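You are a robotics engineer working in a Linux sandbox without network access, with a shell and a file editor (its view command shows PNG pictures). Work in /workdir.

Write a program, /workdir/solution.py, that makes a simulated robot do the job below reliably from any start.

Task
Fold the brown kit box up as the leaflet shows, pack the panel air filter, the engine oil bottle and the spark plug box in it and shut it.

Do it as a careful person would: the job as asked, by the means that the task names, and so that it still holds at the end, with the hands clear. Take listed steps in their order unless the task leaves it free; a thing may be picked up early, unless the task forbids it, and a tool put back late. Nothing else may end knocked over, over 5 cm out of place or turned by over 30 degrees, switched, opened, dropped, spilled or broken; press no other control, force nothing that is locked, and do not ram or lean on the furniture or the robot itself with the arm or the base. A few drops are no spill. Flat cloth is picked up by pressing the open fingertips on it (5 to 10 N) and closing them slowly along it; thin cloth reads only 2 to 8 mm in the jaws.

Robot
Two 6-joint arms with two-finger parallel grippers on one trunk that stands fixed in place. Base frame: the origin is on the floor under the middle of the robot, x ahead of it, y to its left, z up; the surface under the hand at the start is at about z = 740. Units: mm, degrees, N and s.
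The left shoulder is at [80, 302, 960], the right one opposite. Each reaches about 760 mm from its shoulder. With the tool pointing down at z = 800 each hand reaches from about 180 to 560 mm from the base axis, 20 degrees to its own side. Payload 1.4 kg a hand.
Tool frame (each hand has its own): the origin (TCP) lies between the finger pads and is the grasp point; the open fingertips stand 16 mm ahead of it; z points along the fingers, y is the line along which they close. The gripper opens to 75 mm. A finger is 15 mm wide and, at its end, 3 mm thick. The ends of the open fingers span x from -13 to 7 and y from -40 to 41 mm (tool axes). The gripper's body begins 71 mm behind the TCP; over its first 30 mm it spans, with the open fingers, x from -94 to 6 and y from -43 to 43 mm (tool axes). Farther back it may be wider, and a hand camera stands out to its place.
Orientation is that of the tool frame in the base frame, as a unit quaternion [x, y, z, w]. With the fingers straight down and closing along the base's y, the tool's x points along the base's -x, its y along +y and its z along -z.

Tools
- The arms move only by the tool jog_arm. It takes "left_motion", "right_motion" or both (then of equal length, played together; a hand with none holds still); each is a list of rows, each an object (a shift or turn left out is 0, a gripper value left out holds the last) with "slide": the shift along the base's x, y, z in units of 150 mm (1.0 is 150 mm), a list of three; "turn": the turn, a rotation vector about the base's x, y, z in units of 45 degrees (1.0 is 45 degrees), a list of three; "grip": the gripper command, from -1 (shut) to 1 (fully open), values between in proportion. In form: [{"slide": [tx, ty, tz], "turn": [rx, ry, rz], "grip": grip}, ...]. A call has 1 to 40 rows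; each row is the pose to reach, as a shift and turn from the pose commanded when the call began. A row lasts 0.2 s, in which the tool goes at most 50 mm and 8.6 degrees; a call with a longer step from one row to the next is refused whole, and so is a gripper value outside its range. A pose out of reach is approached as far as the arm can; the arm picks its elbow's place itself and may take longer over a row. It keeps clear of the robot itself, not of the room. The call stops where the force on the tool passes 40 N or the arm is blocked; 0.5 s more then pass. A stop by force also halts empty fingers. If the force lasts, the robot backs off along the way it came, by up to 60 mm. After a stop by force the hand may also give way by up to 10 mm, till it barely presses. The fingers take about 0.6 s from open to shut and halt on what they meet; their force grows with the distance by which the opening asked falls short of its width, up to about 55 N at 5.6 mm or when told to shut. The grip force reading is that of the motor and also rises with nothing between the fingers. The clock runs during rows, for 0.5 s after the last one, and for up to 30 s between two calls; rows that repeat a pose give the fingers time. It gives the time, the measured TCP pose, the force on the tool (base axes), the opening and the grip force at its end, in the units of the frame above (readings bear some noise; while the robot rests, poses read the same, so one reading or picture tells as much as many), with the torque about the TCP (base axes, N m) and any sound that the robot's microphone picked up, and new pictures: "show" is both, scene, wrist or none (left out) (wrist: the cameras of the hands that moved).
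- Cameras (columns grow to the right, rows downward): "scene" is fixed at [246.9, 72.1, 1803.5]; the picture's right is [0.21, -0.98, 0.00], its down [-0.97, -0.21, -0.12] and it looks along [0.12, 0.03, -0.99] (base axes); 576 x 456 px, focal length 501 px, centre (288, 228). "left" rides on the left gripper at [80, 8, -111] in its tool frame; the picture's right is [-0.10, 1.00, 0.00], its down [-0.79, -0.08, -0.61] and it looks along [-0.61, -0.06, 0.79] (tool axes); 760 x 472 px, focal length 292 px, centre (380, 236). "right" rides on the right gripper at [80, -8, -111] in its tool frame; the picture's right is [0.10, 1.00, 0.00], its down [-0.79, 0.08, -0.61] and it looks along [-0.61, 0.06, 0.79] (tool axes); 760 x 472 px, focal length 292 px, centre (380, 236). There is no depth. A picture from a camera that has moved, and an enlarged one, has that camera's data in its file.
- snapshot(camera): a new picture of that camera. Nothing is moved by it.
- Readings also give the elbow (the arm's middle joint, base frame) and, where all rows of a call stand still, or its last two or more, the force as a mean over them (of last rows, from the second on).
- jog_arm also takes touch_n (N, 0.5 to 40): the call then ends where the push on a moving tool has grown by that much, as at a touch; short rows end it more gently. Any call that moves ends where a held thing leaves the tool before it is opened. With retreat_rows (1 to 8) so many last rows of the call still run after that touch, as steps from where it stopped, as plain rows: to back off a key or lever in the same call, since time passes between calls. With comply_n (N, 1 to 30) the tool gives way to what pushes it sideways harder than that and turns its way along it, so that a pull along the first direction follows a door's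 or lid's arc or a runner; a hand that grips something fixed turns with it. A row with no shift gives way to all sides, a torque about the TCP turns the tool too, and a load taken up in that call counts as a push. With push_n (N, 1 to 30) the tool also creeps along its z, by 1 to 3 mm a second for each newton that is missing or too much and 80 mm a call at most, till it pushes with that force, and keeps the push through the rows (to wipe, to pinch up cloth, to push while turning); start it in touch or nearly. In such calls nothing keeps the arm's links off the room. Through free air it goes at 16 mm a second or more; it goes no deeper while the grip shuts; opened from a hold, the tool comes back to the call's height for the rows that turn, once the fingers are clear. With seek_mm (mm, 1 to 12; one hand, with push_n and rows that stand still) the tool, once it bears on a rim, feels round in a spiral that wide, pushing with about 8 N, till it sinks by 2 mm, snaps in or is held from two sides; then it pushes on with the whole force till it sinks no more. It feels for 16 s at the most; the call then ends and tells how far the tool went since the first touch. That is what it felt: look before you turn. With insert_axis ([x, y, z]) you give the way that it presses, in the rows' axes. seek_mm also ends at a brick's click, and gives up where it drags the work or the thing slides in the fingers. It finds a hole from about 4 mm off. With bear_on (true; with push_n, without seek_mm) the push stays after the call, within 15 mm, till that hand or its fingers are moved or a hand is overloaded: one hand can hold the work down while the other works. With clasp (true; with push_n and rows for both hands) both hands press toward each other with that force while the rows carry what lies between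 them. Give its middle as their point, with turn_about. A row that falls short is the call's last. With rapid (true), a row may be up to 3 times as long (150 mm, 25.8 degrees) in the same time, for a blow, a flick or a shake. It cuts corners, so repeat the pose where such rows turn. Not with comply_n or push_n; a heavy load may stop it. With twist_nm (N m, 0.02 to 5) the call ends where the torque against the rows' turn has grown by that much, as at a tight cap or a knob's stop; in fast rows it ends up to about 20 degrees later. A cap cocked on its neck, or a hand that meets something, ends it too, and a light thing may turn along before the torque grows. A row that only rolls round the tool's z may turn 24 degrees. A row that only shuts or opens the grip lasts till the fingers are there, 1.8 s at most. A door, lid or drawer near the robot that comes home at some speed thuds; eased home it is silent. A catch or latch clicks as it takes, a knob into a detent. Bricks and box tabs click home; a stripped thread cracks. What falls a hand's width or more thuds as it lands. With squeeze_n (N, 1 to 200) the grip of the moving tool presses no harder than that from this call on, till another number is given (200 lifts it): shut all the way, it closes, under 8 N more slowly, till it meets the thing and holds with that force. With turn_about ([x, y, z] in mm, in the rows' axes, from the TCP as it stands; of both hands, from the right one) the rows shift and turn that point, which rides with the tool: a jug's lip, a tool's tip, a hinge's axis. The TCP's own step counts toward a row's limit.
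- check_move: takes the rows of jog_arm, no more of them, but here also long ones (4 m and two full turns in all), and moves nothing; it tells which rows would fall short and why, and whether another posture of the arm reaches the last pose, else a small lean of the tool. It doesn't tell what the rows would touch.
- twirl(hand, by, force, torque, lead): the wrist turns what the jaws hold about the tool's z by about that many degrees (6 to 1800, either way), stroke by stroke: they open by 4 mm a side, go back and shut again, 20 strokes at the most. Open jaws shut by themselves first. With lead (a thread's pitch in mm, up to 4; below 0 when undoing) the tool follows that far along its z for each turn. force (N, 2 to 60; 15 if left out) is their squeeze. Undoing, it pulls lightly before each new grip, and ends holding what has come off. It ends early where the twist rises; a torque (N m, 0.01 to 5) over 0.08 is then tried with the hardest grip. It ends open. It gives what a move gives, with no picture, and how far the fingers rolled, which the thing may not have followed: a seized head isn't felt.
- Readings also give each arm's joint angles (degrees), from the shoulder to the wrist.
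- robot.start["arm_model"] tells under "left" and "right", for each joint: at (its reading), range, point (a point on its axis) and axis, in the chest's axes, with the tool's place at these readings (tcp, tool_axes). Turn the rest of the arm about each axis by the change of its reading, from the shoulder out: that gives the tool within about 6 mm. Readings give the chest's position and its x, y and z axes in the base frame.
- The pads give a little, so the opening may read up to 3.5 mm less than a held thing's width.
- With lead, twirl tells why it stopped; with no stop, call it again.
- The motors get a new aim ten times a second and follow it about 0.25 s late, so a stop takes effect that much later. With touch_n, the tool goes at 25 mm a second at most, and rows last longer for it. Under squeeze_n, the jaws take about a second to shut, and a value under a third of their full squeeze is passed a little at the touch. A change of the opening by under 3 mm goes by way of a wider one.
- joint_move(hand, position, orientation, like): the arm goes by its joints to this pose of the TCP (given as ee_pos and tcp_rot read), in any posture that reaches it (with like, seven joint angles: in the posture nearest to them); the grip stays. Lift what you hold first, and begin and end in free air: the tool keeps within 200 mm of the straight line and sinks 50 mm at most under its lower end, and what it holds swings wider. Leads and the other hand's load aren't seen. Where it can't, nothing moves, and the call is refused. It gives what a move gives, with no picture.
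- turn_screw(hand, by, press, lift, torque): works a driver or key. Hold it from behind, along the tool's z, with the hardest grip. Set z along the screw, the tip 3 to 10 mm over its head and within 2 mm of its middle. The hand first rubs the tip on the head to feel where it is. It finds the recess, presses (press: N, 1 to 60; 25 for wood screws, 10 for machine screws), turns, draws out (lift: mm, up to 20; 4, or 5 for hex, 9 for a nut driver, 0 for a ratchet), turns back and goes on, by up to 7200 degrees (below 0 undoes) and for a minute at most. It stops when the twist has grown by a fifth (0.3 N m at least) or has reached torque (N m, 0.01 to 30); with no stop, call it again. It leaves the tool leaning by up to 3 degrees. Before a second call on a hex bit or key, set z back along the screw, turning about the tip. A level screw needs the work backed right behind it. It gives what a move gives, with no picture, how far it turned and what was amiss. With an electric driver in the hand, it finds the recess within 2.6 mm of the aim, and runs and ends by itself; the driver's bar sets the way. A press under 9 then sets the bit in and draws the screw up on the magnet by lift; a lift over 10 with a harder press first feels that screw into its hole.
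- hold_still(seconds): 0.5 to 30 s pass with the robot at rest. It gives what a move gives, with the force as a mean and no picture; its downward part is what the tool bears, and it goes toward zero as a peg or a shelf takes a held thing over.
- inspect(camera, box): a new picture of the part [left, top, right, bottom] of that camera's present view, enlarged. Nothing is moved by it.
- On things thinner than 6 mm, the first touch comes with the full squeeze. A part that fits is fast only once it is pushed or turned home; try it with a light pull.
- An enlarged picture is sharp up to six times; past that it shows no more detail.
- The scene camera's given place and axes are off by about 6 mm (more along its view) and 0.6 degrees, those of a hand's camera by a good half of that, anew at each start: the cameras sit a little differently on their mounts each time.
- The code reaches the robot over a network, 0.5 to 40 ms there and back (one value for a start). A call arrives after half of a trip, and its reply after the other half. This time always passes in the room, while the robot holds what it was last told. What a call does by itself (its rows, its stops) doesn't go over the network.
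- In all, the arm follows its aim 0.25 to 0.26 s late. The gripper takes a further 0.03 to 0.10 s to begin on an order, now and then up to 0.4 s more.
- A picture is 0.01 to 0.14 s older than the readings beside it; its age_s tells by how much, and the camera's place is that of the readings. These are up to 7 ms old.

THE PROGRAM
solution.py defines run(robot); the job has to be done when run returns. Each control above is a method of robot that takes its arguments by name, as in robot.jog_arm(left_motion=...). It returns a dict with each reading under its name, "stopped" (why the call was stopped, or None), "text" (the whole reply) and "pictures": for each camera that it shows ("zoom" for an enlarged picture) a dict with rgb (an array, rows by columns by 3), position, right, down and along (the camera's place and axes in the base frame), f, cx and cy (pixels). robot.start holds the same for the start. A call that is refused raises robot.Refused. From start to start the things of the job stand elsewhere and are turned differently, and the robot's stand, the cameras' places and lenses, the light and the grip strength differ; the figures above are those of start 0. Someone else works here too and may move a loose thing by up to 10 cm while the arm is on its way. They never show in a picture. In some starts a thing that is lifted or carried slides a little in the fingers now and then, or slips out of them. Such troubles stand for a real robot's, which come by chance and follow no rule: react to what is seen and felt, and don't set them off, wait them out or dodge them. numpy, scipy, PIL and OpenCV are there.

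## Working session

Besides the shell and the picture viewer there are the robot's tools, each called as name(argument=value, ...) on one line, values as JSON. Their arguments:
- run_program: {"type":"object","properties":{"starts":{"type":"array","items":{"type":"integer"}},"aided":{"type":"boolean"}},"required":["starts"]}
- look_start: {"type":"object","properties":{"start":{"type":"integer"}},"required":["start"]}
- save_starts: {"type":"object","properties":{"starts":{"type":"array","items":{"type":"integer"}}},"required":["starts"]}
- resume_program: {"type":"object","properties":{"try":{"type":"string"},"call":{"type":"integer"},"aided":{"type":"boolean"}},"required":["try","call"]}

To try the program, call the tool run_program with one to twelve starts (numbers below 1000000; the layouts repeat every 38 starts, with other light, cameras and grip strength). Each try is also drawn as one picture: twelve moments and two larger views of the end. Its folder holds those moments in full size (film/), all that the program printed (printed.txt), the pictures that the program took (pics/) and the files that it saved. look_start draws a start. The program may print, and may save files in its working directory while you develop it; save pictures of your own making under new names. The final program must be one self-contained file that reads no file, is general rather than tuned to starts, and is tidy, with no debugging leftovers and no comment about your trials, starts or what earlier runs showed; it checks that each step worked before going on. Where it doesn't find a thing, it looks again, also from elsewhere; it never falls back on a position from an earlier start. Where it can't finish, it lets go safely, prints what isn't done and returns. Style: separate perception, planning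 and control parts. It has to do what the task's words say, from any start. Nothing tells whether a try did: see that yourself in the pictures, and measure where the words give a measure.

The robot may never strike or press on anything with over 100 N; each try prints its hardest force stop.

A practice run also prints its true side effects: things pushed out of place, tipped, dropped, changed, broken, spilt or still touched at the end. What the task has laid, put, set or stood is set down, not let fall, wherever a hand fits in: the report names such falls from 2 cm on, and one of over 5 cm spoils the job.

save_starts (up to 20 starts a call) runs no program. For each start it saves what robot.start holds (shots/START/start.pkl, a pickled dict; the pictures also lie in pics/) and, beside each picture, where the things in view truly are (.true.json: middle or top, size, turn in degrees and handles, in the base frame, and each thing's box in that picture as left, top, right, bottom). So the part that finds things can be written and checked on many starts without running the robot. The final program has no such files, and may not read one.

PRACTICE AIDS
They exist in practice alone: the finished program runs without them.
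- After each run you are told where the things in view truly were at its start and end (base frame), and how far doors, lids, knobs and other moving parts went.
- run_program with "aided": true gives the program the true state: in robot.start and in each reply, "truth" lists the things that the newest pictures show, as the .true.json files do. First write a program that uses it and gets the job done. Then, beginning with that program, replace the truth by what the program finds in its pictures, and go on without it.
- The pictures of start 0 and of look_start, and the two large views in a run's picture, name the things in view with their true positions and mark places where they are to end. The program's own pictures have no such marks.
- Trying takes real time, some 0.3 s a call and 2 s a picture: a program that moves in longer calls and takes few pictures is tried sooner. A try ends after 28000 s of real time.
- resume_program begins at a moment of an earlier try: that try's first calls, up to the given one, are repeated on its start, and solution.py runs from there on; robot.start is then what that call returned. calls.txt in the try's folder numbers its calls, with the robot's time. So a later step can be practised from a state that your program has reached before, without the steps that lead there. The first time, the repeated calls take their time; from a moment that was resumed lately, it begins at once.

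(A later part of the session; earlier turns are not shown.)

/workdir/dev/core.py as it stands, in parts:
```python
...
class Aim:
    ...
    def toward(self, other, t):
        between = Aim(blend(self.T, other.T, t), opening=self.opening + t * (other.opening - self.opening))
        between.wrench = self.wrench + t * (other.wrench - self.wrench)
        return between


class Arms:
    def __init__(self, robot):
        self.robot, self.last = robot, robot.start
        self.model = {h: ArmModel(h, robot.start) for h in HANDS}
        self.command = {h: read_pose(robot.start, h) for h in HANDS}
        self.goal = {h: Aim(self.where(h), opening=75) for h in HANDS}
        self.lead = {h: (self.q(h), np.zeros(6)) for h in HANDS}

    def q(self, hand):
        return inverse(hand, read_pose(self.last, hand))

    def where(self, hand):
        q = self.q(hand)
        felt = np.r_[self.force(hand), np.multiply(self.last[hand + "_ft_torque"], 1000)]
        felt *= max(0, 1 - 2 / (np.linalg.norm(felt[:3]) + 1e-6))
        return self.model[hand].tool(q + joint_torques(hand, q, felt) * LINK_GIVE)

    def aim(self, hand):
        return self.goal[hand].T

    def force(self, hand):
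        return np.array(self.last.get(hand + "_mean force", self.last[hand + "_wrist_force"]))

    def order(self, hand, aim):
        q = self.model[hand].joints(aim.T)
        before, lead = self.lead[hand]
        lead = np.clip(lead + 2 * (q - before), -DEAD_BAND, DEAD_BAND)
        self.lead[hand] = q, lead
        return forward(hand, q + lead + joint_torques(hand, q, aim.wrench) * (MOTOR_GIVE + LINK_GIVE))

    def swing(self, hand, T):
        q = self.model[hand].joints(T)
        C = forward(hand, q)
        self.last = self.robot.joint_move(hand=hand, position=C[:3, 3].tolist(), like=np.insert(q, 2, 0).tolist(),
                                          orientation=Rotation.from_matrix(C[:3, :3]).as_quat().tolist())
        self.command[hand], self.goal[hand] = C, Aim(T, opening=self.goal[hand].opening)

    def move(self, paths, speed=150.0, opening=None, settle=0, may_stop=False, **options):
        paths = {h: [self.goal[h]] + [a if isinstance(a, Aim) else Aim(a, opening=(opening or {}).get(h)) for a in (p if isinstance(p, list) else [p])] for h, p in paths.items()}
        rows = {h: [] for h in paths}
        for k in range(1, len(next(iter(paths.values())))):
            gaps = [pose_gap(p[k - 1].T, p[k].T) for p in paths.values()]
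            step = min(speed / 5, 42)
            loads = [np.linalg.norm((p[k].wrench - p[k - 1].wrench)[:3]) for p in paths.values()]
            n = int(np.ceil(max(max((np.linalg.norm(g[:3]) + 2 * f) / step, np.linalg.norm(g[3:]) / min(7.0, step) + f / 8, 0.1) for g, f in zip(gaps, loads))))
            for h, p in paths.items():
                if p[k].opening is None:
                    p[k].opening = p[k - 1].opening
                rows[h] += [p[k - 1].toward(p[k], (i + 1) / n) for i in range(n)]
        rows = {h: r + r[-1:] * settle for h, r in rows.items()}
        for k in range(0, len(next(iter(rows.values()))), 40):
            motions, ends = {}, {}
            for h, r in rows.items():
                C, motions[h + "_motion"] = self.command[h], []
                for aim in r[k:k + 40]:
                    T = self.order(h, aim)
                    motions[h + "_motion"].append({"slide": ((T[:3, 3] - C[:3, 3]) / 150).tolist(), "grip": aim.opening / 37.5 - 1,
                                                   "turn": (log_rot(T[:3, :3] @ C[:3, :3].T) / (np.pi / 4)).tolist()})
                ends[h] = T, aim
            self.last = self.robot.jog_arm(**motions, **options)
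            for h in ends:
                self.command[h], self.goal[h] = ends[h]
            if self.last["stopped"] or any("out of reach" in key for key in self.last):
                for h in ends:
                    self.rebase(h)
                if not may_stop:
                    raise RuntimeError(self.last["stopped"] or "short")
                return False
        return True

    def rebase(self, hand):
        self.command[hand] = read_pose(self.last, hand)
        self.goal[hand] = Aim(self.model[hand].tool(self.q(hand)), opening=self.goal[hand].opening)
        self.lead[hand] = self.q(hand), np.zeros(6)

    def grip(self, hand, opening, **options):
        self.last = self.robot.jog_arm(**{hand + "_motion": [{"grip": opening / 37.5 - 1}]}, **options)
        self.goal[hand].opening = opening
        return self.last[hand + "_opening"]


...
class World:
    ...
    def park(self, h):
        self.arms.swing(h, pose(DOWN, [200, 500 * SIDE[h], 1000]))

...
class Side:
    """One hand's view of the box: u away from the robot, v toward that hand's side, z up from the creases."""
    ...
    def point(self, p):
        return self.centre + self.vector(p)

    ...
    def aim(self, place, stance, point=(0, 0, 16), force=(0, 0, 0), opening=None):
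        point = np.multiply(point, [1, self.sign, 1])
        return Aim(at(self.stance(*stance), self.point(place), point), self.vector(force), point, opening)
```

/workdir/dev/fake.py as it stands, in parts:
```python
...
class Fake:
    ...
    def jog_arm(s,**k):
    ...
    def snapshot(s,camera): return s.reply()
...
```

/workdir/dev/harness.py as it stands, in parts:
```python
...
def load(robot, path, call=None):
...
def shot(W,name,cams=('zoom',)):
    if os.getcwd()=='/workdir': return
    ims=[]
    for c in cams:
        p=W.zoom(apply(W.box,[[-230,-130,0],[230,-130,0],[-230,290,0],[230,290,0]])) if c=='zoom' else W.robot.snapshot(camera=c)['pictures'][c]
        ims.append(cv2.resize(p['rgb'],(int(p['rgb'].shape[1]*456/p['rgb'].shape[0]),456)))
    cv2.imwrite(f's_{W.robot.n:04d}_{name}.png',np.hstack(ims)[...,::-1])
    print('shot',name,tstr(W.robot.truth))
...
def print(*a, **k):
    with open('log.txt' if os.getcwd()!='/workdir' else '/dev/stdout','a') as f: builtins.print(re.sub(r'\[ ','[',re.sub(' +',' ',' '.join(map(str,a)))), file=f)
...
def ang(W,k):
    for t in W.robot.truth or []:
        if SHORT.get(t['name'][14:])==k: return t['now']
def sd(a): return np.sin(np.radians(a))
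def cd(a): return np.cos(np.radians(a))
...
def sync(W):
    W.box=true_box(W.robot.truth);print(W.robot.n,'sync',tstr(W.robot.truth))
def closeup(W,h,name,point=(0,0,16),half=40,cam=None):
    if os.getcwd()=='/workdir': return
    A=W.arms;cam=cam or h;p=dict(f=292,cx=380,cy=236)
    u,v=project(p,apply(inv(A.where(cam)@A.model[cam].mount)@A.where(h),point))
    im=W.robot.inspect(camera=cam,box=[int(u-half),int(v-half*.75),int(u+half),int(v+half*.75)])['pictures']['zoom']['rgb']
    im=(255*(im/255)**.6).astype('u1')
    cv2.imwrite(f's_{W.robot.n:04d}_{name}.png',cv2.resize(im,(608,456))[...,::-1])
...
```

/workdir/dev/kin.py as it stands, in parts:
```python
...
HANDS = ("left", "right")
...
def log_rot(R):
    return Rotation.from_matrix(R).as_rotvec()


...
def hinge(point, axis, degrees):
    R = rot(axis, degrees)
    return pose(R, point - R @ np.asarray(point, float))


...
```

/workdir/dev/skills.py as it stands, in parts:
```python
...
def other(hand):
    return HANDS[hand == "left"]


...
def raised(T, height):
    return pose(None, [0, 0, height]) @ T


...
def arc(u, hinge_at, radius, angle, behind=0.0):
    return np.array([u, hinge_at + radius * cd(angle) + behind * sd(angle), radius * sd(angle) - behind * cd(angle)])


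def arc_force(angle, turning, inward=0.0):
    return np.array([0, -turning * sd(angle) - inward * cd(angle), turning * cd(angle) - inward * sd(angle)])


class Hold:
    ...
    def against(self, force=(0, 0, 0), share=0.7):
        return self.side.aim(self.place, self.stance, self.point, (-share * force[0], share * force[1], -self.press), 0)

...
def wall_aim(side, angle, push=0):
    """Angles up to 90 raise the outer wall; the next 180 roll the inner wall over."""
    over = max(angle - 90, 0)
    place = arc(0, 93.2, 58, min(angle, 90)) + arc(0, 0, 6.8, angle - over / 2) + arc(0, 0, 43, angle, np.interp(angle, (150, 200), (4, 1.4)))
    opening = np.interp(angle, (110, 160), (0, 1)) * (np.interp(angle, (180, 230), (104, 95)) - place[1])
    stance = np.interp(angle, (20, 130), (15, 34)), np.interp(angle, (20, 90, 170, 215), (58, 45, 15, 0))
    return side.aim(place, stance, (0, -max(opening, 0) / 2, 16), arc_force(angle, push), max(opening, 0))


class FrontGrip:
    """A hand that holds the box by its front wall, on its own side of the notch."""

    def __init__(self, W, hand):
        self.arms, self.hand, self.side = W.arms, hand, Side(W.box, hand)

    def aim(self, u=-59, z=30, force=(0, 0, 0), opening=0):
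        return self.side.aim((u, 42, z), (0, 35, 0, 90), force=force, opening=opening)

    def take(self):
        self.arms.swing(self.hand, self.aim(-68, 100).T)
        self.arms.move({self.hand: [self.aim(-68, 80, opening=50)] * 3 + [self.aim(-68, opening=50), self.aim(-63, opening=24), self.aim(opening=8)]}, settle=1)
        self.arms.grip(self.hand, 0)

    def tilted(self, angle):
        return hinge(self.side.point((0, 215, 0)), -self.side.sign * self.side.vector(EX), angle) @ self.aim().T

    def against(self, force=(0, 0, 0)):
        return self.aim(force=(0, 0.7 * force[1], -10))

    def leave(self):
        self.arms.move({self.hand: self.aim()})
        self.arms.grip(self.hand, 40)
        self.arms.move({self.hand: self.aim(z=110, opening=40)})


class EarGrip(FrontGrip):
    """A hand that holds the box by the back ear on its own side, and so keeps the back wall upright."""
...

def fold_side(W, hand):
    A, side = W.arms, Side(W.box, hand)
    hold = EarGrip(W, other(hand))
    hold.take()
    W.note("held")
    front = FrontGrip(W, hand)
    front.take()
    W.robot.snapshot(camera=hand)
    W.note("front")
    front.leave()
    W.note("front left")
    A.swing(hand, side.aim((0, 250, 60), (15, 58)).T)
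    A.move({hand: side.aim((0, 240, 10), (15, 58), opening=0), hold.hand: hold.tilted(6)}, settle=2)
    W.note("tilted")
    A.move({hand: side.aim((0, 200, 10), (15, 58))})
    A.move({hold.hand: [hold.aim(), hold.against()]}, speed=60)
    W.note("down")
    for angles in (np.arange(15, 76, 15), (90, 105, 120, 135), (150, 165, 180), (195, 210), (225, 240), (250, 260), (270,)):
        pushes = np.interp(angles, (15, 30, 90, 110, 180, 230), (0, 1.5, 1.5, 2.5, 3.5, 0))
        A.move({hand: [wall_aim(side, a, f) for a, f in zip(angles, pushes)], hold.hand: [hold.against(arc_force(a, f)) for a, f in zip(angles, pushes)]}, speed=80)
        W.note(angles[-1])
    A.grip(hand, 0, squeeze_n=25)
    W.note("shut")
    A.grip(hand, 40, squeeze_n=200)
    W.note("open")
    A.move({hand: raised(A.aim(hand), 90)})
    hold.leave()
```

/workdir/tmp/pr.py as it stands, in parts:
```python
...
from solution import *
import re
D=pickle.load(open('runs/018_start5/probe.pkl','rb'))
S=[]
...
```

resume_program(try="056_start26", call=187, aided=true)

```text
start 26: the program ran to its end; ended at 312 s after 10 calls; force stops 0; side effects: kit box right back ear is still touched; picture: runs/058_start26/film.png
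truly, at the start (base frame, mm): brown kit box middle [351.0, -29.0, 741.0], turned -103.0 degrees; panel air filter middle [518.0, 199.0, 750.0], turned 10.0 degrees; brown kit box inside top [355.0, -29.0, 743.0], turned -103.0 degrees; engine oil bottle middle [455.0, -308.0, 752.0], turned 67.0 degrees; spark plug box middle [294.0, 295.0, 752.0], turned -84.0 degrees; brown kit box right outer wall middle [324.0, -148.0, 741.0], turned to -0.0 degrees (shut 90.0, open 0.0); brown kit box right wall top middle [317.0, -180.0, 741.0], turned to 0.0 degrees (shut 90.0, open 0.0); brown kit box right front ear middle [241.0, -123.0, 741.0], turned to -0.0 degrees (shut 90.0, open 0.0); brown kit box right inner wall middle [310.0, -211.0, 741.0], turned to 0.0 degrees (shut 90.0, open 0.0); brown kit box right back ear middle [410.0, -161.0, 741.0], turned to 0.0 degrees (shut 90.0, open 0.0); brown kit box front wall middle [265.0, -10.0, 741.0], turned to 0.0 degrees (shut 90.0, open 0.0); brown kit box back wall middle [437.0, -48.0, 741.0], turned to -0.0 degrees (shut 90.0, open 0.0); brown kit box left front ear middle [292.0, 104.0, 741.0], turned to -0.0 degrees (shut 90.0, open 0.0); brown kit box right lid wing middle [500.0, -168.0, 741.0], turned to 0.0 degrees (shut 90.0, open 0.0); brown kit box lid middle [521.0, -67.0, 741.0], turned to -0.0 degrees (shut 90.0, open 0.0); brown kit box left outer wall middle [378.0, 91.0, 741.0], turned to -0.0 degrees (shut 90.0, open 0.0)
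truly, at the end (base frame, mm): brown kit box middle [415.0, 1.0, 742.0], turned -89.0 degrees; panel air filter middle [519.0, 238.0, 750.0], turned -2.0 degrees; brown kit box inside top [419.0, 1.0, 743.0], turned -89.0 degrees; engine oil bottle middle [447.0, -327.0, 752.0], turned 72.0 degrees; spark plug box middle [294.0, 295.0, 752.0], turned -84.0 degrees; brown kit box right back ear middle [451.0, -85.0, 770.0], turned to 98.5 degrees (shut 90.0, open 0.0); brown kit box left wall top middle [414.0, 91.0, 800.0], turned to 78.1 degrees (shut 90.0, open 0.0); brown kit box right front ear middle [380.0, -85.0, 772.0], turned to 101.3 degrees (shut 90.0, open 0.0); brown kit box right outer wall middle [418.0, -122.0, 742.0], turned to 0.7 degrees (shut 90.0, open 0.0); brown kit box left inner wall middle [414.0, 87.0, 772.0], turned to 101.0 degrees (shut 90.0, open 0.0); brown kit box left outer wall middle [414.0, 94.0, 771.0], turned to 89.6 degrees (shut 90.0, open 0.0); brown kit box left lid wing middle [478.0, 105.0, 858.0], turned to 0.0 degrees (shut 90.0, open 0.0); brown kit box left front ear middle [378.0, 90.0, 772.0], turned to 89.5 degrees (shut 90.0, open 0.0); brown kit box right wall top middle [418.0, -154.0, 742.0], turned to 0.9 degrees (shut 90.0, open 0.0); brown kit box back wall middle [475.0, 2.0, 771.0], turned to 87.9 degrees (shut 90.0, open 0.0); brown kit box right lid wing middle [482.0, -102.0, 858.0], turned to 0.0 degrees (shut 90.0, open 0.0)
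truly, parts that move: brown kit box right outer wall turns from 90 (shut) to 0 (open) degrees: -0 at the start, -0 to 0.7 on the way, 0.7 at the end; brown kit box right wall top turns from 90 (shut) to 0 (open) degrees: 0 at the start, 0 to 1 on the way, 0.9 at the end; brown kit box right front ear turns from 90 (shut) to 0 (open) degrees: -0 at the start, -0 to 101.3 on the way, 101.3 at the end; brown kit box right inner wall turns from 90 (shut) to 0 (open) degrees: 0 at the start, 0 to 0.7 on the way, 0.7 at the end; brown kit box right back ear turns from 90 (shut) to 0 (open) degrees: 0 at the start, 0 to 98.6 on the way, 98.5 at the end; brown kit box front wall turns from 90 (shut) to 0 (open) degrees: 0 at the start, 0 to 83.9 on the way, 83.9 at the end; brown kit box back wall turns from 90 (shut) to 0 (open) degrees: -0 at the start, -0 to 88.2 on the way, 87.9 at the end; brown kit box left front ear turns from 90 (shut) to 0 (open) degrees: -0 at the start, -0 to 89.6 on the way, 89.5 at the end
```

```bash
cd /workdir && ./lg
```

```text
runs/058_start26
187 start l e[0 0 0] F[0 0 0] o9.9 r e[0 0 0] F[0 0 -1] o2.1 box [416, 0, 742] -89 t0 F=84 B=88 LFe=90 RFe=101 RBe=99 Lo=90 Lt=69 Li=110 Ro=1 Rt=1
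188 shut l e[0 0 0] F[1 0 -2] o9.0 r e[0 0 0] F[0 -1 0] o2.1 box [416, 0, 742] -89 t0 F=84 B=88 LFe=90 RFe=101 RBe=98 Lo=90 Lt=70 Li=110 Ro=1 Rt=1
189 3 l e[0 0 3] F[3 -1 -9] o9.0 r e[0 0 0] F[0 -1 -1] o2.1 box [416, 0, 742] -89 t0 F=84 B=88 LFe=90 RFe=101 RBe=98 Lo=90 Lt=71 Li=109 Ro=1 Rt=1
190 6 l e[1 0 4] F[5 -2 -12] o9.2 r e[0 0 0] F[0 0 -1] o2.1 box [416, 0, 742] -89 t0 F=84 B=88 LFe=90 RFe=101 RBe=98 Lo=90 Lt=76 Li=104 Ro=1 Rt=1
191 9 l e[2 0 5] F[6 0 -13] o9.2 r e[0 0 0] F[0 -2 0] o2.1 box [416, 0, 742] -89 t0 F=84 B=88 LFe=90 RFe=101 RBe=98 Lo=90 Lt=79 Li=102 Ro=1 Rt=1 Ri=1
194 open l e[1 0 0] F[0 0 2] o44.1 r e[-1 -1 0] F[0 -1 -1] o2.1 box [415, 1, 742] -89 t0 F=84 B=88 LFe=90 RFe=101 RBe=98 Lo=90 Lt=78 Li=101 Ro=1 Rt=1 Ri=1
195 up l e[-2 2 -1] F[-1 0 3] o44.1 r e[-1 -1 0] F[-1 0 -1] o2.1 box [415, 1, 741] -89 t0 B=88 LFe=90 RFe=101 RBe=98 Lo=90 Lt=78 Li=101 Ro=1 Rt=1 Ri=1
shot c box [415, 1, 741] -89 t0 B=88 LFe=90 RFe=101 RBe=98 Lo=90 Lt=78 Li=101 Ro=1 Rt=1
last call 196
real 23
```

```bash
cd /workdir && cat > dev/e18.py <<'E'
def main(robot):
    W=load(robot,'056_start26',call=187);A=W.arms;robot=W.robot
    for h in HANDS: A.rebase(h)
    h='left';side=Side(W.box,h)
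    A.grip(h,0,squeeze_n=12)
    T=A.aim(h)
    A.move({h:raised(T,-10)},may_stop=True,show='wrist');W.note('drag')
    A.grip('left',30,squeeze_n=200)
    A.move({h:side.aim((0,88,70),(15,0),opening=30)})
    A.grip(h,0)
    for f in (0,8,16,24,30):
        A.move({h:side.aim((0,87,59.5),(15,0),(4,0,16),(0,0,-f))},speed=50,may_stop=True);W.note(f)
    closeup(W,h,'a',half=70)
    A.move({h:side.aim((0,88,80),(15,0))});W.note('up')
    shot(W,'c',('left',))
E
./mk dev/e18.py
```

```text
dry ok 10 s
```

resume_program(try="056_start26", call=187, aided=true)

```text
start 26: the program ran to its end; ended at 317 s after 14 calls; force stops 0; side effects: kit box right back ear is still touched; picture: runs/059_start26/film.png
truly, at the start (base frame, mm): brown kit box middle [351.0, -29.0, 741.0], turned -103.0 degrees; panel air filter middle [518.0, 199.0, 750.0], turned 10.0 degrees; brown kit box inside top [355.0, -29.0, 743.0], turned -103.0 degrees; engine oil bottle middle [455.0, -308.0, 752.0], turned 67.0 degrees; spark plug box middle [294.0, 295.0, 752.0], turned -84.0 degrees; brown kit box right outer wall middle [324.0, -148.0, 741.0], turned to -0.0 degrees (shut 90.0, open 0.0); brown kit box right wall top middle [317.0, -180.0, 741.0], turned to 0.0 degrees (shut 90.0, open 0.0); brown kit box right front ear middle [241.0, -123.0, 741.0], turned to -0.0 degrees (shut 90.0, open 0.0); brown kit box right inner wall middle [310.0, -211.0, 741.0], turned to 0.0 degrees (shut 90.0, open 0.0); brown kit box right back ear middle [410.0, -161.0, 741.0], turned to 0.0 degrees (shut 90.0, open 0.0); brown kit box front wall middle [265.0, -10.0, 741.0], turned to 0.0 degrees (shut 90.0, open 0.0); brown kit box back wall middle [437.0,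 -48.0, 741.0], turned to -0.0 degrees (shut 90.0, open 0.0); brown kit box left front ear middle [292.0, 104.0, 741.0], turned to -0.0 degrees (shut 90.0, open 0.0); brown kit box right lid wing middle [500.0, -168.0, 741.0], turned to 0.0 degrees (shut 90.0, open 0.0); brown kit box lid middle [521.0, -67.0, 741.0], turned to -0.0 degrees (shut 90.0, open 0.0); brown kit box left outer wall middle [378.0, 91.0, 741.0], turned to -0.0 degrees (shut 90.0, open 0.0)
truly, at the end (base frame, mm): brown kit box middle [416.0, 1.0, 742.0], turned -89.0 degrees; panel air filter middle [519.0, 238.0, 750.0], turned -2.0 degrees; brown kit box inside top [420.0, 1.0, 743.0], turned -89.0 degrees; engine oil bottle middle [447.0, -327.0, 752.0], turned 72.0 degrees; spark plug box middle [294.0, 295.0, 752.0], turned -84.0 degrees; brown kit box right back ear middle [451.0, -85.0, 770.0], turned to 98.2 degrees (shut 90.0, open 0.0); brown kit box left wall top middle [415.0, 91.0, 800.0], turned to 87.5 degrees (shut 90.0, open 0.0); brown kit box right front ear middle [381.0, -85.0, 772.0], turned to 101.3 degrees (shut 90.0, open 0.0); brown kit box right outer wall middle [418.0, -122.0, 742.0], turned to 0.7 degrees (shut 90.0, open 0.0); brown kit box left inner wall middle [415.0, 87.0, 771.0], turned to 91.8 degrees (shut 90.0, open 0.0); brown kit box left outer wall middle [415.0, 94.0, 771.0], turned to 89.5 degrees (shut 90.0, open 0.0); brown kit box left front ear middle [379.0, 90.0, 772.0], turned to 89.5 degrees (shut 90.0, open 0.0); brown kit box right wall top middle [418.0, -154.0, 742.0], turned to 0.9 degrees (shut 90.0, open 0.0); brown kit box left lid wing middle [482.0, 105.0, 858.0], turned to -0.5 degrees (shut 90.0, open 0.0); brown kit box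 back wall middle [476.0, 1.0, 771.0], turned to 88.0 degrees (shut 90.0, open 0.0); brown kit box right lid wing middle [485.0, -102.0, 858.0], turned to 0.0 degrees (shut 90.0, open 0.0)
truly, parts that move: brown kit box right outer wall turns from 90 (shut) to 0 (open) degrees: -0 at the start, -0 to 0.7 on the way, 0.7 at the end; brown kit box right wall top turns from 90 (shut) to 0 (open) degrees: 0 at the start, 0 to 1 on the way, 0.9 at the end; brown kit box right front ear turns from 90 (shut) to 0 (open) degrees: -0 at the start, -0 to 101.3 on the way, 101.3 at the end; brown kit box right inner wall turns from 90 (shut) to 0 (open) degrees: 0 at the start, 0 to 0.7 on the way, 0.7 at the end; brown kit box right back ear turns from 90 (shut) to 0 (open) degrees: 0 at the start, 0 to 98.6 on the way, 98.2 at the end; brown kit box front wall turns from 90 (shut) to 0 (open) degrees: 0 at the start, 0 to 83.9 on the way, 83.9 at the end; brown kit box back wall turns from 90 (shut) to 0 (open) degrees: -0 at the start, -0 to 88.1 on the way, 88 at the end; brown kit box left front ear turns from 90 (shut) to 0 (open) degrees: -0 at the start, -0 to 89.6 on the way, 89.5 at the end
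```

```bash
cd /workdir && ./lg
```

```text
runs/059_start26
189 drag l e[2 0 5] F[6 -2 -13] o9.4 r e[0 0 0] F[0 -1 -1] o2.1 box [416, 0, 742] -89 t0 F=84 B=88 LFe=90 RFe=101 RBe=98 Lo=90 Lt=79 Li=101 Ro=1 Rt=1 Ri=1
193 0 l e[-3 1 0] F[4 -1 -1] o0.0 r e[0 0 0] F[0 0 -1] o2.1 box [416, 0, 742] -89 t0 B=88 LFe=90 RFe=101 RBe=98 Lo=90 Lt=79 Li=100 Ro=1 Rt=1 Ri=1
 NOTE 194 heard click, click
194 8 l e[-1 -1 0] F[-1 2 -11] o0.0 r e[0 0 0] F[-1 -1 -1] o2.1 box [416, 0, 742] -89 t0 B=88 LFe=90 RFe=101 RBe=98 Lo=90 Lt=81 Li=98 Ro=1 Rt=1 Ri=1
195 16 l e[1 -2 1] F[-2 1 -18] o0.0 r e[0 0 0] F[-1 -1 0] o2.1 box [416, 0, 742] -89 t0 B=88 LFe=90 RFe=101 RBe=98 Lo=90 Lt=84 Li=95 Ro=1 Rt=1 Ri=1
196 24 l e[-1 0 -1] F[0 1 -24] o0.0 r e[0 0 0] F[0 -1 -1] o2.1 box [416, 0, 742] -89 t0 B=88 LFe=90 RFe=101 RBe=98 Lo=90 Lt=86 Li=94 Ro=1 Rt=1 Ri=1
197 30 l e[-2 0 -3] F[0 2 -27] o0.0 r e[0 0 0] F[0 0 0] o2.1 box [416, 0, 742] -89 t0 B=88 LFe=90 RFe=101 RBe=98 Lo=90 Lt=87 Li=92 Ro=1 Rt=1 Ri=1
199 up l e[-1 -1 0] F[-2 2 1] o0.0 r e[-1 0 0] F[0 -1 -1] o2.1 box [416, 1, 742] -89 t0 B=88 LFe=90 RFe=101 RBe=98 Lo=90 Lt=88 Li=92 Ro=1 Rt=1 Ri=1
shot c box [416, 1, 742] -89 t0 B=88 LFe=90 RFe=101 RBe=98 Lo=90 Lt=88 Li=92 Ro=1 Rt=1
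last call 200
real 30
```

```bash
cd /workdir && python3 - <<'E'
s=open('dev/core.py').read()
old=s[s.index('        rows = {h: r + r[-1:] * settle'):s.index('    def rebase(self, hand)')]
new='''        rows = {h: r + r[-1:] * settle for h, r in rows.items()}
        while all(rows.values()):
            done = self.play({h: r[:40] for h, r in rows.items()}, options)
            stop = self.last["stopped"] or any("out of reach" in key for key in self.last) and "out of reach"
            rows = {h: r[done:] for h, r in rows.items()}
            if stop:
                for h in rows:
                    self.rebase(h)
                if "left the tool" not in stop or carrying:
                    raise RuntimeError(stop)
                print("  (", stop, ")")
                rows = {h: [self.goal[h].toward(r[0], 0.5)] + r if r else r for h, r in rows.items()}

    def play(self, rows, options):
        motions, orders = {}, {h: [self.order(h, aim) for aim in r] for h, r in rows.items()}
        for h, C in self.command.items():
            if h in rows:
                motions[h + "_motion"] = [{"slide": ((T[:3, 3] - C[:3, 3]) / 150).tolist(), "grip": aim.opening / 37.5 - 1,
                                           "turn": (log_rot(T[:3, :3] @ C[:3, :3].T) / (np.pi / 4)).tolist()} for T, aim in zip(orders[h], rows[h])]
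        self.last = self.robot.jog_arm(**motions, **options)
        self.clicks += str(self.last.get("heard")).count("click")
        stop = re.search(r"row (\\d+)", self.last["stopped"] or "")
        for h in rows:
            done = int(stop[1]) if stop else len(rows[h])
            self.command[h], self.goal[h] = orders[h][done - 1], rows[h][done - 1]
        return done

'''
s=s.replace(old,new).replace("may_stop=False, **options):","carrying=False, **options):").replace("class Arms:\n","class Arms:\n    clicks = 0\n\n")
s=s.replace('''        self.goal[hand].opening = opening
''','''        self.clicks += str(self.last.get("heard")).count("click")
        self.goal[hand].opening = opening
        if self.last["stopped"]:
            print("  (grip", self.last["stopped"], ")")
            self.rebase(hand)
''')
s='import re\n'+s
open('dev/core.py','w').write(s)
s=open('dev/skills.py').read()
s=s[:s.index('def fold_side')]+'''class WallGrip(FrontGrip):
    """A hand that holds the box by the finished side wall on its own side."""
    edge = 95

    def aim(self, z=36, force=(0, 0, 0), opening=0):
        return self.side.aim((0, 90, z), (25, 0), (0, 0, 0), force, opening)

    def take(self):
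        self.arms.move({self.hand: [self.aim(90, opening=50)] * 3 + [self.aim(opening=50)]})
        self.arms.grip(self.hand, 0, squeeze_n=25)

    def leave(self):
        self.arms.move({self.hand: self.aim()})
        self.arms.grip(self.hand, 40, squeeze_n=200)
        self.arms.move({self.hand: self.aim(z=110, opening=40)})


def roll_side(W, hand, hold):
    A, side = W.arms, Side(W.box, hand)
    A.swing(hand, side.aim((0, 250, 60), (15, 58)).T)
    A.move({hand: side.aim((0, 240, 10), (15, 58), opening=0), hold.hand: hold.tilted(6)}, settle=2)
    W.note("tilted")
    A.move({hand: side.aim((0, 200, 10), (15, 58))})
    A.move({hold.hand: [hold.aim(), hold.against()]}, speed=60)
    W.note("down")
    for angles in (np.arange(15, 136, 15), (150, 165, 180), (195, 210), (225, 240), (250, 260), (270,)):
        pushes = np.interp(angles, (15, 30, 90, 110, 180, 230), (0, 1.5, 1.5, 2.5, 3.5, 0))
        A.move({hand: [wall_aim(side, a, f) for a, f in zip(angles, pushes)], hold.hand: [hold.against(arc_force(a, f)) for a, f in zip(angles, pushes)]}, speed=80)
        W.note(angles[-1])
    A.grip(hand, 0, squeeze_n=14)
    W.note("shut")
    A.move({hand: raised(A.where(hand), -11)})
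    W.note("dragged")
    A.grip(hand, 30, squeeze_n=200)
    A.move({hand: side.aim((0, 88, 72), (15, 0))})
    A.grip(hand, 0)
    A.move({hand: [side.aim((0, 88, 59.5), (15, 0), (4, 0, 16), (0, 0, -f)) for f in (0, 28, 28, 0)] + [side.aim((0, 88, 75), (15, 0))]}, speed=100)
    W.note("pressed")


def fold_side(W, hand):
    hold = EarGrip(W, other(hand))
    hold.take()
    W.note("held")
    front = FrontGrip(W, hand)
    front.take()
    W.note("front")
    front.leave()
    roll_side(W, hand, hold)
    hold.leave()


def fold_other_side(W, hand):
    hold = WallGrip(W, other(hand))
    hold.take()
    W.note("held")
    roll_side(W, hand, hold)
    hold.leave()
'''
s=s.replace('hinge(self.side.point((0, 215, 0))','hinge(self.side.point((0, self.edge, 0))').replace('''on its own side of the notch."""
''','''on its own side of the notch."""
    edge = 215
''')
open('dev/skills.py','w').write(s)
E
cat > dev/e18.py <<'E'
def main(robot):
    W=load(robot,'059_start26',call=199);A=W.arms;robot=W.robot
    EarGrip(W,'right').leave()
    robot.snapshot(camera='scene');sync(W)
    fold_other_side(W,'right')
    for h in HANDS: W.park(h)
    shot(W,'c')
E
./mk dev/e18.py
```

```text
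dry ok 31 s
```

resume_program(try="059_start26", call=199, aided=true)

```text
start 26: the program ran to its end; ended at 352 s after 29 calls; force stops 0; side effects: none; picture: runs/060_start26/film.png
truly, at the start (base frame, mm): brown kit box middle [351.0, -29.0, 741.0], turned -103.0 degrees; panel air filter middle [518.0, 199.0, 750.0], turned 10.0 degrees; brown kit box inside top [355.0, -29.0, 743.0], turned -103.0 degrees; engine oil bottle middle [455.0, -308.0, 752.0], turned 67.0 degrees; spark plug box middle [294.0, 295.0, 752.0], turned -84.0 degrees; brown kit box right outer wall middle [324.0, -148.0, 741.0], turned to -0.0 degrees (shut 90.0, open 0.0); brown kit box right wall top middle [317.0, -180.0, 741.0], turned to 0.0 degrees (shut 90.0, open 0.0); brown kit box right front ear middle [241.0, -123.0, 741.0], turned to -0.0 degrees (shut 90.0, open 0.0); brown kit box right inner wall middle [310.0, -211.0, 741.0], turned to 0.0 degrees (shut 90.0, open 0.0); brown kit box right back ear middle [410.0, -161.0, 741.0], turned to 0.0 degrees (shut 90.0, open 0.0); brown kit box front wall middle [265.0, -10.0, 741.0], turned to 0.0 degrees (shut 90.0, open 0.0); brown kit box back wall middle [437.0, -48.0, 741.0], turned to -0.0 degrees (shut 90.0, open 0.0); brown kit box left front ear middle [292.0, 104.0, 741.0], turned to -0.0 degrees (shut 90.0, open 0.0); brown kit box right lid wing middle [500.0, -168.0, 741.0], turned to 0.0 degrees (shut 90.0, open 0.0); brown kit box lid middle [521.0, -67.0, 741.0], turned to -0.0 degrees (shut 90.0, open 0.0); brown kit box left outer wall middle [378.0, 91.0, 741.0], turned to -0.0 degrees (shut 90.0, open 0.0)
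truly, at the end (base frame, mm): brown kit box middle [417.0, 4.0, 741.0], turned -89.0 degrees; panel air filter middle [519.0, 238.0, 750.0], turned -2.0 degrees; brown kit box inside top [421.0, 4.0, 743.0], turned -89.0 degrees; engine oil bottle middle [447.0, -327.0, 752.0], turned 72.0 degrees; spark plug box middle [294.0, 295.0, 752.0], turned -84.0 degrees
truly, parts that move: brown kit box right outer wall turns from 90 (shut) to 0 (open) degrees: -0 at the start, -0 to 91.2 on the way, 50.3 at the end; brown kit box right wall top turns from 90 (shut) to 0 (open) degrees: 0 at the start, 0 to 93.4 on the way, 47 at the end; brown kit box right front ear turns from 90 (shut) to 0 (open) degrees: -0 at the start, -0 to 107.6 on the way, 90 at the end; brown kit box right inner wall turns from 90 (shut) to 0 (open) degrees: 0 at the start, 0 to 113.2 on the way, 60.8 at the end; brown kit box right back ear turns from 90 (shut) to 0 (open) degrees: 0 at the start, 0 to 107.9 on the way, 90 at the end; brown kit box front wall turns from 90 (shut) to 0 (open) degrees: 0 at the start, 0 to 86 on the way, 86 at the end; brown kit box back wall turns from 90 (shut) to 0 (open) degrees: -0 at the start, -0 to 88.1 on the way, 86 at the end; brown kit box left front ear turns from 90 (shut) to 0 (open) degrees: -0 at the start, -0 to 89.8 on the way, 89.5 at the end
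```

```bash
cd /workdir && ./lg
```

```text
runs/060_start26
203 sync box [416, 3, 741] -89 t0 B=88 lid=-4 LFe=90 RFe=101 RBe=97 Lo=90 Lt=88 Li=92 Rt=1
205 held l e[-1 1 -2] F[0 -1 -1] o9.0 r e[-2 0 -1] F[-1 1 1] o36.1 box [416, 5, 742] -89 t0 F=84 B=88 lid=-4 LFe=90 RFe=101 RBe=97 Lo=90 Lt=88 Li=93
207 tilted l e[-1 1 -1] F[-3 1 2] o9.0 r e[0 1 0] F[1 0 -1] o0.0 box [415, 6, 750] -89 t5 F=84 B=86 lid=-4 LFe=90 RFe=101 Lo=90 Lt=88 Li=93 Rt=1 Ri=1
209 down l e[-2 1 -1] F[0 0 -10] o9.0 r e[-1 0 0] F[2 -1 0] o0.0 box [415, 6, 742] -89 t0 F=84 B=86 LFe=90 RFe=101 RBe=97 Lo=90 Lt=88 Li=93 Ro=7 Rt=4 Ri=4
210 135 l e[-4 1 -2] F[2 -2 -8] o9.0 r e[-2 -4 2] F[3 -1 -2] o20.8 box [415, 6, 741] -89 t0 F=84 Rw=-1 LFe=90 RFe=101 RBe=98 Lo=90 Lt=88 Li=93 Ro=91 Rt=27 Ri=14
211 180 l e[-2 2 -2] F[2 -2 -10] o9.0 r e[-2 1 -1] F[1 -1 -2] o58.2 box [415, 6, 741] -89 t0 F=84 Rw=-1 LFe=90 RFe=101 RBe=101 Lo=90 Lt=88 Li=93 Ro=88 Rt=78 Ri=11
212 210 l e[-3 3 -3] F[3 -1 -8] o9.0 r e[2 -3 3] F[3 -2 -6] o49.4 box [415, 6, 741] -89 t0 F=86 B=86 Rw=-1 LFe=90 RFe=108 RBe=108 Lo=90 Lt=88 Li=93 Ro=91 Rt=68 Ri=46
213 240 l e[-3 2 -2] F[2 -1 -9] o9.0 r e[5 -2 3] F[0 1 -3] o31.1 box [415, 7, 741] -89 t0 F=86 B=86 Rw=-1 LFe=90 RFe=92 RBe=92 Lo=90 Lt=88 Li=93 Ro=89 Rt=93 Ri=55
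214 260 l e[-2 2 -2] F[1 -2 -9] o9.0 r e[5 -4 8] F[7 -3 -17] o19.3 box [415, 7, 741] -89 t0 F=86 B=86 Rw=-1 LFe=90 RFe=91 RBe=91 Lo=90 Lt=88 Li=93 Ro=90 Rt=86 Ri=77
 ( stopped in row 1 (right hand): the held thing left the tool; the commanded pose is now the measured one )
215 270 l e[0 0 0] F[0 0 -2] o9.0 r e[0 0 0] F[1 -1 -2] o9.9 box [416, 7, 741] -88 t0 F=86 B=86 LFe=90 RFe=90 RBe=90 Lo=90 Lt=88 Li=93 Ro=90 Rt=69 Ri=109
216 shut l e[0 0 0] F[0 0 -1] o9.0 r e[1 0 0] F[0 1 -4] o8.6 box [416, 7, 742] -88 t0 F=86 B=86 LFe=90 RFe=90 RBe=90 Lo=90 Lt=88 Li=93 Ro=90 Rt=67 Ri=113
217 dragged l e[2 0 0] F[-1 0 -1] o9.0 r e[7 -3 10] F[9 -1 -22] o8.8 box [420, 9, 742] -87 t0 F=86 B=86 LFe=90 RFe=90 RBe=90 Lo=90 Lt=88 Li=93 Ro=90 Rt=68 Ri=112
221 pressed l e[1 -2 0] F[0 0 -1] o9.0 r e[-1 -1 -1] F[1 0 1] o0.0 box [418, 6, 742] -88 t0 F=86 Rw=-1 LFe=90 RFe=90 RBe=90 Lo=90 Lt=88 Li=93 Ro=50 Rt=47 Ri=61
shot c box [417, 4, 741] -89 t0 
last call 227
real 88
```

View /workdir/tmp/a.png

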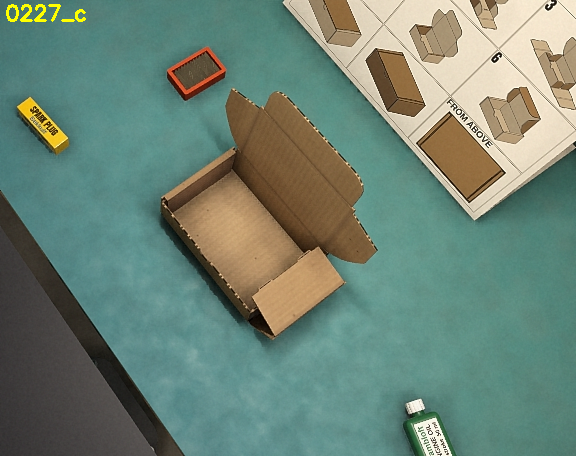

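```bash
cd /workdir && cat >> dev/harness.py <<'E'
def tab(W,s):
    o,t,i=[ang(W,s+k) for k in 'oti']
    if None in (o,t,i): return '?'
    return f"tabX {93.2+58*cd(o)+6.8*cd(o+t)+60*cd(o+t+i):.2f} z {58*sd(o)+6.8*sd(o+t)+60*sd(o+t+i):.2f} ({o} {t} {i})"
E
cat > dev/e18.py <<'E'
def main(robot):
    W=load(robot,'060_start26',call=215);A=W.arms;robot=W.robot
    h='right';T=A.aim(h)
    def n(tag): print(robot.n,tag,'z',round(A.where(h)[2,3]-T[2,3],1),A.force(h),A.last[h+'_opening'],A.last[h+'_grip_force'],tab(W,'R'))
    n('start')
    for op in (12,11.2,10.5,9.8,9.2):
        A.move({h:raised(T,14)},opening={h:op+3.2});n('up')
        A.grip(h,op);n(op)
        for z in (7,0,-7):
            A.move({h:raised(T,z)},speed=40);n(z)
E
./mk dev/e18.py
```

```text
dry ok 17 s
```

resume_program(try="060_start26", call=215, aided=true)

```text
start 26: the program ran to its end; ended at 360 s after 26 calls; force stops 0; side effects: kit box right side is still touched; kit box right inner is still touched; kit box left side is still touched; kit box left inner is still touched; picture: runs/061_start26/film.png
truly, at the start (base frame, mm): brown kit box middle [351.0, -29.0, 741.0], turned -103.0 degrees; panel air filter middle [518.0, 199.0, 750.0], turned 10.0 degrees; brown kit box inside top [355.0, -29.0, 743.0], turned -103.0 degrees; engine oil bottle middle [455.0, -308.0, 752.0], turned 67.0 degrees; spark plug box middle [294.0, 295.0, 752.0], turned -84.0 degrees; brown kit box right outer wall middle [324.0, -148.0, 741.0], turned to -0.0 degrees (shut 90.0, open 0.0); brown kit box right wall top middle [317.0, -180.0, 741.0], turned to 0.0 degrees (shut 90.0, open 0.0); brown kit box right front ear middle [241.0, -123.0, 741.0], turned to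 -0.0 degrees (shut 90.0, open 0.0); brown kit box right inner wall middle [310.0, -211.0, 741.0], turned to 0.0 degrees (shut 90.0, open 0.0); brown kit box right back ear middle [410.0, -161.0, 741.0], turned to 0.0 degrees (shut 90.0, open 0.0); brown kit box front wall middle [265.0, -10.0, 741.0], turned to 0.0 degrees (shut 90.0, open 0.0); brown kit box back wall middle [437.0, -48.0, 741.0], turned to -0.0 degrees (shut 90.0, open 0.0); brown kit box left front ear middle [292.0, 104.0, 741.0], turned to -0.0 degrees (shut 90.0, open 0.0); brown kit box right lid wing middle [500.0, -168.0, 741.0], turned to 0.0 degrees (shut 90.0, open 0.0); brown kit box lid middle [521.0, -67.0, 741.0], turned to -0.0 degrees (shut 90.0, open 0.0); brown kit box left outer wall middle [378.0, 91.0, 741.0], turned to -0.0 degrees (shut 90.0, open 0.0)
truly, at the end (base frame, mm): brown kit box middle [417.0, 7.0, 742.0], turned -88.0 degrees; panel air filter middle [519.0, 238.0, 750.0], turned -2.0 degrees; brown kit box inside top [421.0, 7.0, 743.0], turned -88.0 degrees; engine oil bottle middle [447.0, -327.0, 752.0], turned 72.0 degrees; spark plug box middle [294.0, 295.0, 752.0], turned -84.0 degrees; brown kit box right inner wall middle [419.0, -80.0, 772.0], turned to 99.3 degrees (shut 90.0, open 0.0); brown kit box right outer wall middle [420.0, -87.0, 771.0], turned to 89.6 degrees (shut 90.0, open 0.0); brown kit box left inner wall middle [414.0, 93.0, 771.0], turned to 93.0 degrees (shut 90.0, open 0.0); brown kit box left outer wall middle [414.0, 100.0, 771.0], turned to 90.0 degrees (shut 90.0, open 0.0); brown kit box left wall top middle [414.0, 96.0, 800.0], turned to 87.5 degrees (shut 90.0, open 0.0); brown kit box right wall top middle [420.0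, -83.0, 800.0], turned to 81.0 degrees (shut 90.0, open 0.0); brown kit box left front ear middle [379.0, 96.0, 771.0], turned to 89.6 degrees (shut 90.0, open 0.0); brown kit box right front ear middle [385.0, -84.0, 771.0], turned to 89.5 degrees (shut 90.0, open 0.0); brown kit box right back ear middle [454.0, -82.0, 771.0], turned to 89.5 degrees (shut 90.0, open 0.0); brown kit box left back ear middle [449.0, 98.0, 771.0], turned to 89.6 degrees (shut 90.0, open 0.0); brown kit box front wall middle [356.0, 5.0, 770.0], turned to 85.8 degrees (shut 90.0, open 0.0)
truly, parts that move: brown kit box right outer wall turns from 90 (shut) to 0 (open) degrees: -0 at the start, -0 to 91.2 on the way, 89.6 at the end; brown kit box right wall top turns from 90 (shut) to 0 (open) degrees: 0 at the start, 0 to 93.4 on the way, 81 at the end; brown kit box right front ear turns from 90 (shut) to 0 (open) degrees: -0 at the start, -0 to 107.6 on the way, 89.5 at the end; brown kit box right inner wall turns from 90 (shut) to 0 (open) degrees: 0 at the start, 0 to 111.2 on the way, 99.3 at the end; brown kit box right back ear turns from 90 (shut) to 0 (open) degrees: 0 at the start, 0 to 107.9 on the way, 89.5 at the end; brown kit box front wall turns from 90 (shut) to 0 (open) degrees: 0 at the start, 0 to 85.8 on the way, 85.8 at the end; brown kit box back wall turns from 90 (shut) to 0 (open) degrees: -0 at the start, -0 to 88 on the way, 86 at the end; brown kit box left front ear turns from 90 (shut) to 0 (open) degrees: -0 at the start, -0 to 90 on the way, 89.6 at the end
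```

```bash
cd /workdir && ./lg
```

```text
runs/061_start26
215 start z -0.0 [-0.9 -1.1 1.5] 9.9 7.1 tabX 85.37 z 0.42 (89.9 69.4 109.2)
216 up z 12.3 [0. -0.3 -2.9] 14.9 0.1 tabX 85.27 z 0.44 (89.8 69.4 109.1)
217 12 z 13.0 [-0.1 0.5 -1.9] 12.2 1.3 tabX 80.65 z 0.76 (89.5 69.9 104.2)
218 7 z 7.5 [-3.8 -2.3 3.7] 12.4 3.3 tabX 80.82 z 0.63 (89.5 70.9 103.4)
219 0 z 2.3 [-1.6 -1.1 6. ] 12.6 2.8 tabX 81.57 z 0.61 (89.5 70.4 104.6)
220 -7 z -4.1 [0.1 0.1 4.7] 12.4 3.1 tabX 82.43 z 0.58 (89.6 69.8 106.0)
221 up z 12.3 [-0.1 -0.3 -3.8] 14.7 1.7 tabX 76.82 z 1.39 (89.2 70.0 100.4)
222 11.2 z 12.7 [0.1 -0.1 -2.7] 12.0 7.0 tabX 80.82 z 0.63 (89.5 70.9 103.4)
223 7 z 8.3 [-2.1 -1.6 8.6] 12.0 7.3 tabX 80.97 z 0.59 (90.3 69.6 104.8)
224 0 z 1.4 [-1.6 -1.6 6.5] 11.3 3.9 tabX 83.37 z 0.50 (89.8 69.6 107.1)
 ( stopped in row 1 (right hand): the held thing left the tool; the commanded pose is now the measured one )
225 -7 z 0.2 [1. 0.3 -2.1] 11.1 2.6 tabX 83.89 z 0.48 (89.7 69.7 107.5)
226 up z 15.5 [0.9 0.4 -2. ] 14.1 0.1 tabX 83.16 z 0.52 (89.7 69.7 106.8)
227 10.5 z 15.2 [0.5 -0.5 -0.6] 10.7 3.1 tabX 82.96 z 0.55 (89.7 69.6 106.7)
228 7 z 9.4 [-1.4 -1.4 5.8] 10.9 3.6 tabX 83.68 z 0.49 (89.7 69.7 107.3)
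229 0 z 2.9 [-2. -2. 4.7] 10.7 3.2 tabX 84.31 z 0.44 (89.8 69.7 107.9)
230 -7 z -2.2 [0.3 -0.1 6.1] 10.7 3.7 tabX 84.63 z 0.44 (89.8 69.6 108.3)
231 up z 15.3 [1.7 0.9 -1.7] 13.0 1.7 tabX 78.20 z 1.24 (89.3 69.1 102.6)
 (grip stopped in row 1 (right hand): the held thing left the tool; the commanded pose is now the measured one )
232 9.8 z 14.9 [1.1 0.8 -1. ] 8.8 14.2 tabX 86.86 z 0.46 (90.0 68.8 111.2)
233 7 z 9.8 [-0.7 -0.3 4.5] 9.4 2.9 tabX 86.86 z -0.17 (89.9 74.5 105.7)
234 0 z 3.3 [-0.8 -0.9 5. ] 9.7 3.0 tabX 86.93 z -0.73 (89.7 79.5 100.9)
 NOTE 235 heard click, click
235 -7 z -3.0 [-1. -0.1 5.2] 9.7 3.8 tabX 86.90 z -0.84 (89.6 80.6 99.8)
236 up z 14.1 [-0.6 0.7 -1.9] 12.6 0.1 tabX 85.56 z -0.75 (89.6 79.9 99.2)
237 9.2 z 14.6 [-1.1 -0.5 -0.6] 9.9 2.8 tabX 85.87 z -0.76 (89.6 80.0 99.4)
238 7 z 9.4 [-0.7 0.5 4.3] 9.7 3.0 tabX 86.58 z -0.90 (89.7 81.0 99.1)
239 0 z 2.7 [0.2 0. 3.9] 9.7 2.0 tabX 86.68 z -0.91 (89.6 81.2 99.0)
240 -7 z -3.3 [-0.4 -0.8 4.2] 9.7 1.9 tabX 86.79 z -0.89 (89.6 81.0 99.3)
last call 240
real 58
```

```bash
cd /workdir && python3 - <<'E'
s=open('dev/skills.py').read()
s=s.replace("arc(0, 0, 43, angle, np.interp","arc(0, 0, np.interp(angle, (195, 240, 265), (43, 39, 30)), angle, np.interp")
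old=s[s.index("    for angles in (np.arange(15, 136, 15)"):s.index("    A.grip(hand, 30, squeeze_n=200)")]
new='''    for angles in (np.arange(15, 211, 15), (225, 240), (250, 260), (270,)):
        pushes = np.interp(angles, (15, 30, 90, 110, 180, 230), (0, 1.5, 1.5, 2.5, 3.5, 0))
        A.move({hand: [wall_aim(side, a, f) for a, f in zip(angles, pushes)], hold.hand: [hold.against(arc_force(a, f)) for a, f in zip(angles, pushes)]}, speed=80)
        W.note(angles[-1])
    A.grip(hand, 0, squeeze_n=6)
    W.note("shut " + tab(W, hand[0].upper()))
    A.move({hand: raised(wall_aim(side, 270).T, -20)}, speed=30)
    W.note("dragged " + tab(W, hand[0].upper()))
'''
s=s.replace(old,new)
open('dev/skills.py','w').write(s)
E
cat > dev/e18.py <<'E'
def main(robot):
    W=load(robot,'060_start26',call=205);A=W.arms;robot=W.robot
    hold=WallGrip(W,'left')
    roll_side(W,'right',hold);hold.leave()
    for h in HANDS: W.park(h)
    shot(W,'c')
E
./mk dev/e18.py
```

```text
dry ok 26 s
```

resume_program(try="060_start26", call=205, aided=true)

```text
start 26: the program ran to its end; ended at 350 s after 21 calls; force stops 0; side effects: none; picture: runs/062_start26/film.png
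truly, at the start (base frame, mm): brown kit box middle [351.0, -29.0, 741.0], turned -103.0 degrees; panel air filter middle [518.0, 199.0, 750.0], turned 10.0 degrees; brown kit box inside top [355.0, -29.0, 743.0], turned -103.0 degrees; engine oil bottle middle [455.0, -308.0, 752.0], turned 67.0 degrees; spark plug box middle [294.0, 295.0, 752.0], turned -84.0 degrees; brown kit box right outer wall middle [324.0, -148.0, 741.0], turned to -0.0 degrees (shut 90.0, open 0.0); brown kit box right wall top middle [317.0, -180.0, 741.0], turned to 0.0 degrees (shut 90.0, open 0.0); brown kit box right front ear middle [241.0, -123.0, 741.0], turned to -0.0 degrees (shut 90.0, open 0.0); brown kit box right inner wall middle [310.0, -211.0, 741.0], turned to 0.0 degrees (shut 90.0, open 0.0); brown kit box right back ear middle [410.0, -161.0, 741.0], turned to 0.0 degrees (shut 90.0, open 0.0); brown kit box front wall middle [265.0, -10.0, 741.0], turned to 0.0 degrees (shut 90.0, open 0.0); brown kit box back wall middle [437.0, -48.0, 741.0], turned to -0.0 degrees (shut 90.0, open 0.0); brown kit box left front ear middle [292.0, 104.0, 741.0], turned to -0.0 degrees (shut 90.0, open 0.0); brown kit box right lid wing middle [500.0, -168.0, 741.0], turned to 0.0 degrees (shut 90.0, open 0.0); brown kit box lid middle [521.0, -67.0, 741.0], turned to -0.0 degrees (shut 90.0, open 0.0); brown kit box left outer wall middle [378.0, 91.0, 741.0], turned to -0.0 degrees (shut 90.0, open 0.0)
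truly, at the end (base frame, mm): brown kit box middle [416.0, 5.0, 741.0], turned -89.0 degrees; panel air filter middle [519.0, 238.0, 750.0], turned -2.0 degrees; brown kit box inside top [420.0, 5.0, 743.0], turned -89.0 degrees; engine oil bottle middle [447.0, -327.0, 752.0], turned 72.0 degrees; spark plug box middle [294.0, 295.0, 752.0], turned -84.0 degrees
truly, parts that move: brown kit box right outer wall turns from 90 (shut) to 0 (open) degrees: -0 at the start, -0 to 90.9 on the way, 89.5 at the end; brown kit box right wall top turns from 90 (shut) to 0 (open) degrees: 0 at the start, 0 to 94.7 on the way, 81.4 at the end; brown kit box right front ear turns from 90 (shut) to 0 (open) degrees: -0 at the start, -0 to 105.1 on the way, 89.5 at the end; brown kit box right inner wall turns from 90 (shut) to 0 (open) degrees: 0 at the start, 0 to 106.1 on the way, 97.8 at the end; brown kit box right back ear turns from 90 (shut) to 0 (open) degrees: 0 at the start, 0 to 103.7 on the way, 89.5 at the end; brown kit box front wall turns from 90 (shut) to 0 (open) degrees: 0 at the start, 0 to 85.4 on the way, 85.4 at the end; brown kit box back wall turns from 90 (shut) to 0 (open) degrees: -0 at the start, -0 to 88 on the way, 86.2 at the end; brown kit box left front ear turns from 90 (shut) to 0 (open) degrees: -0 at the start, -0 to 89.9 on the way, 89.5 at the end
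```

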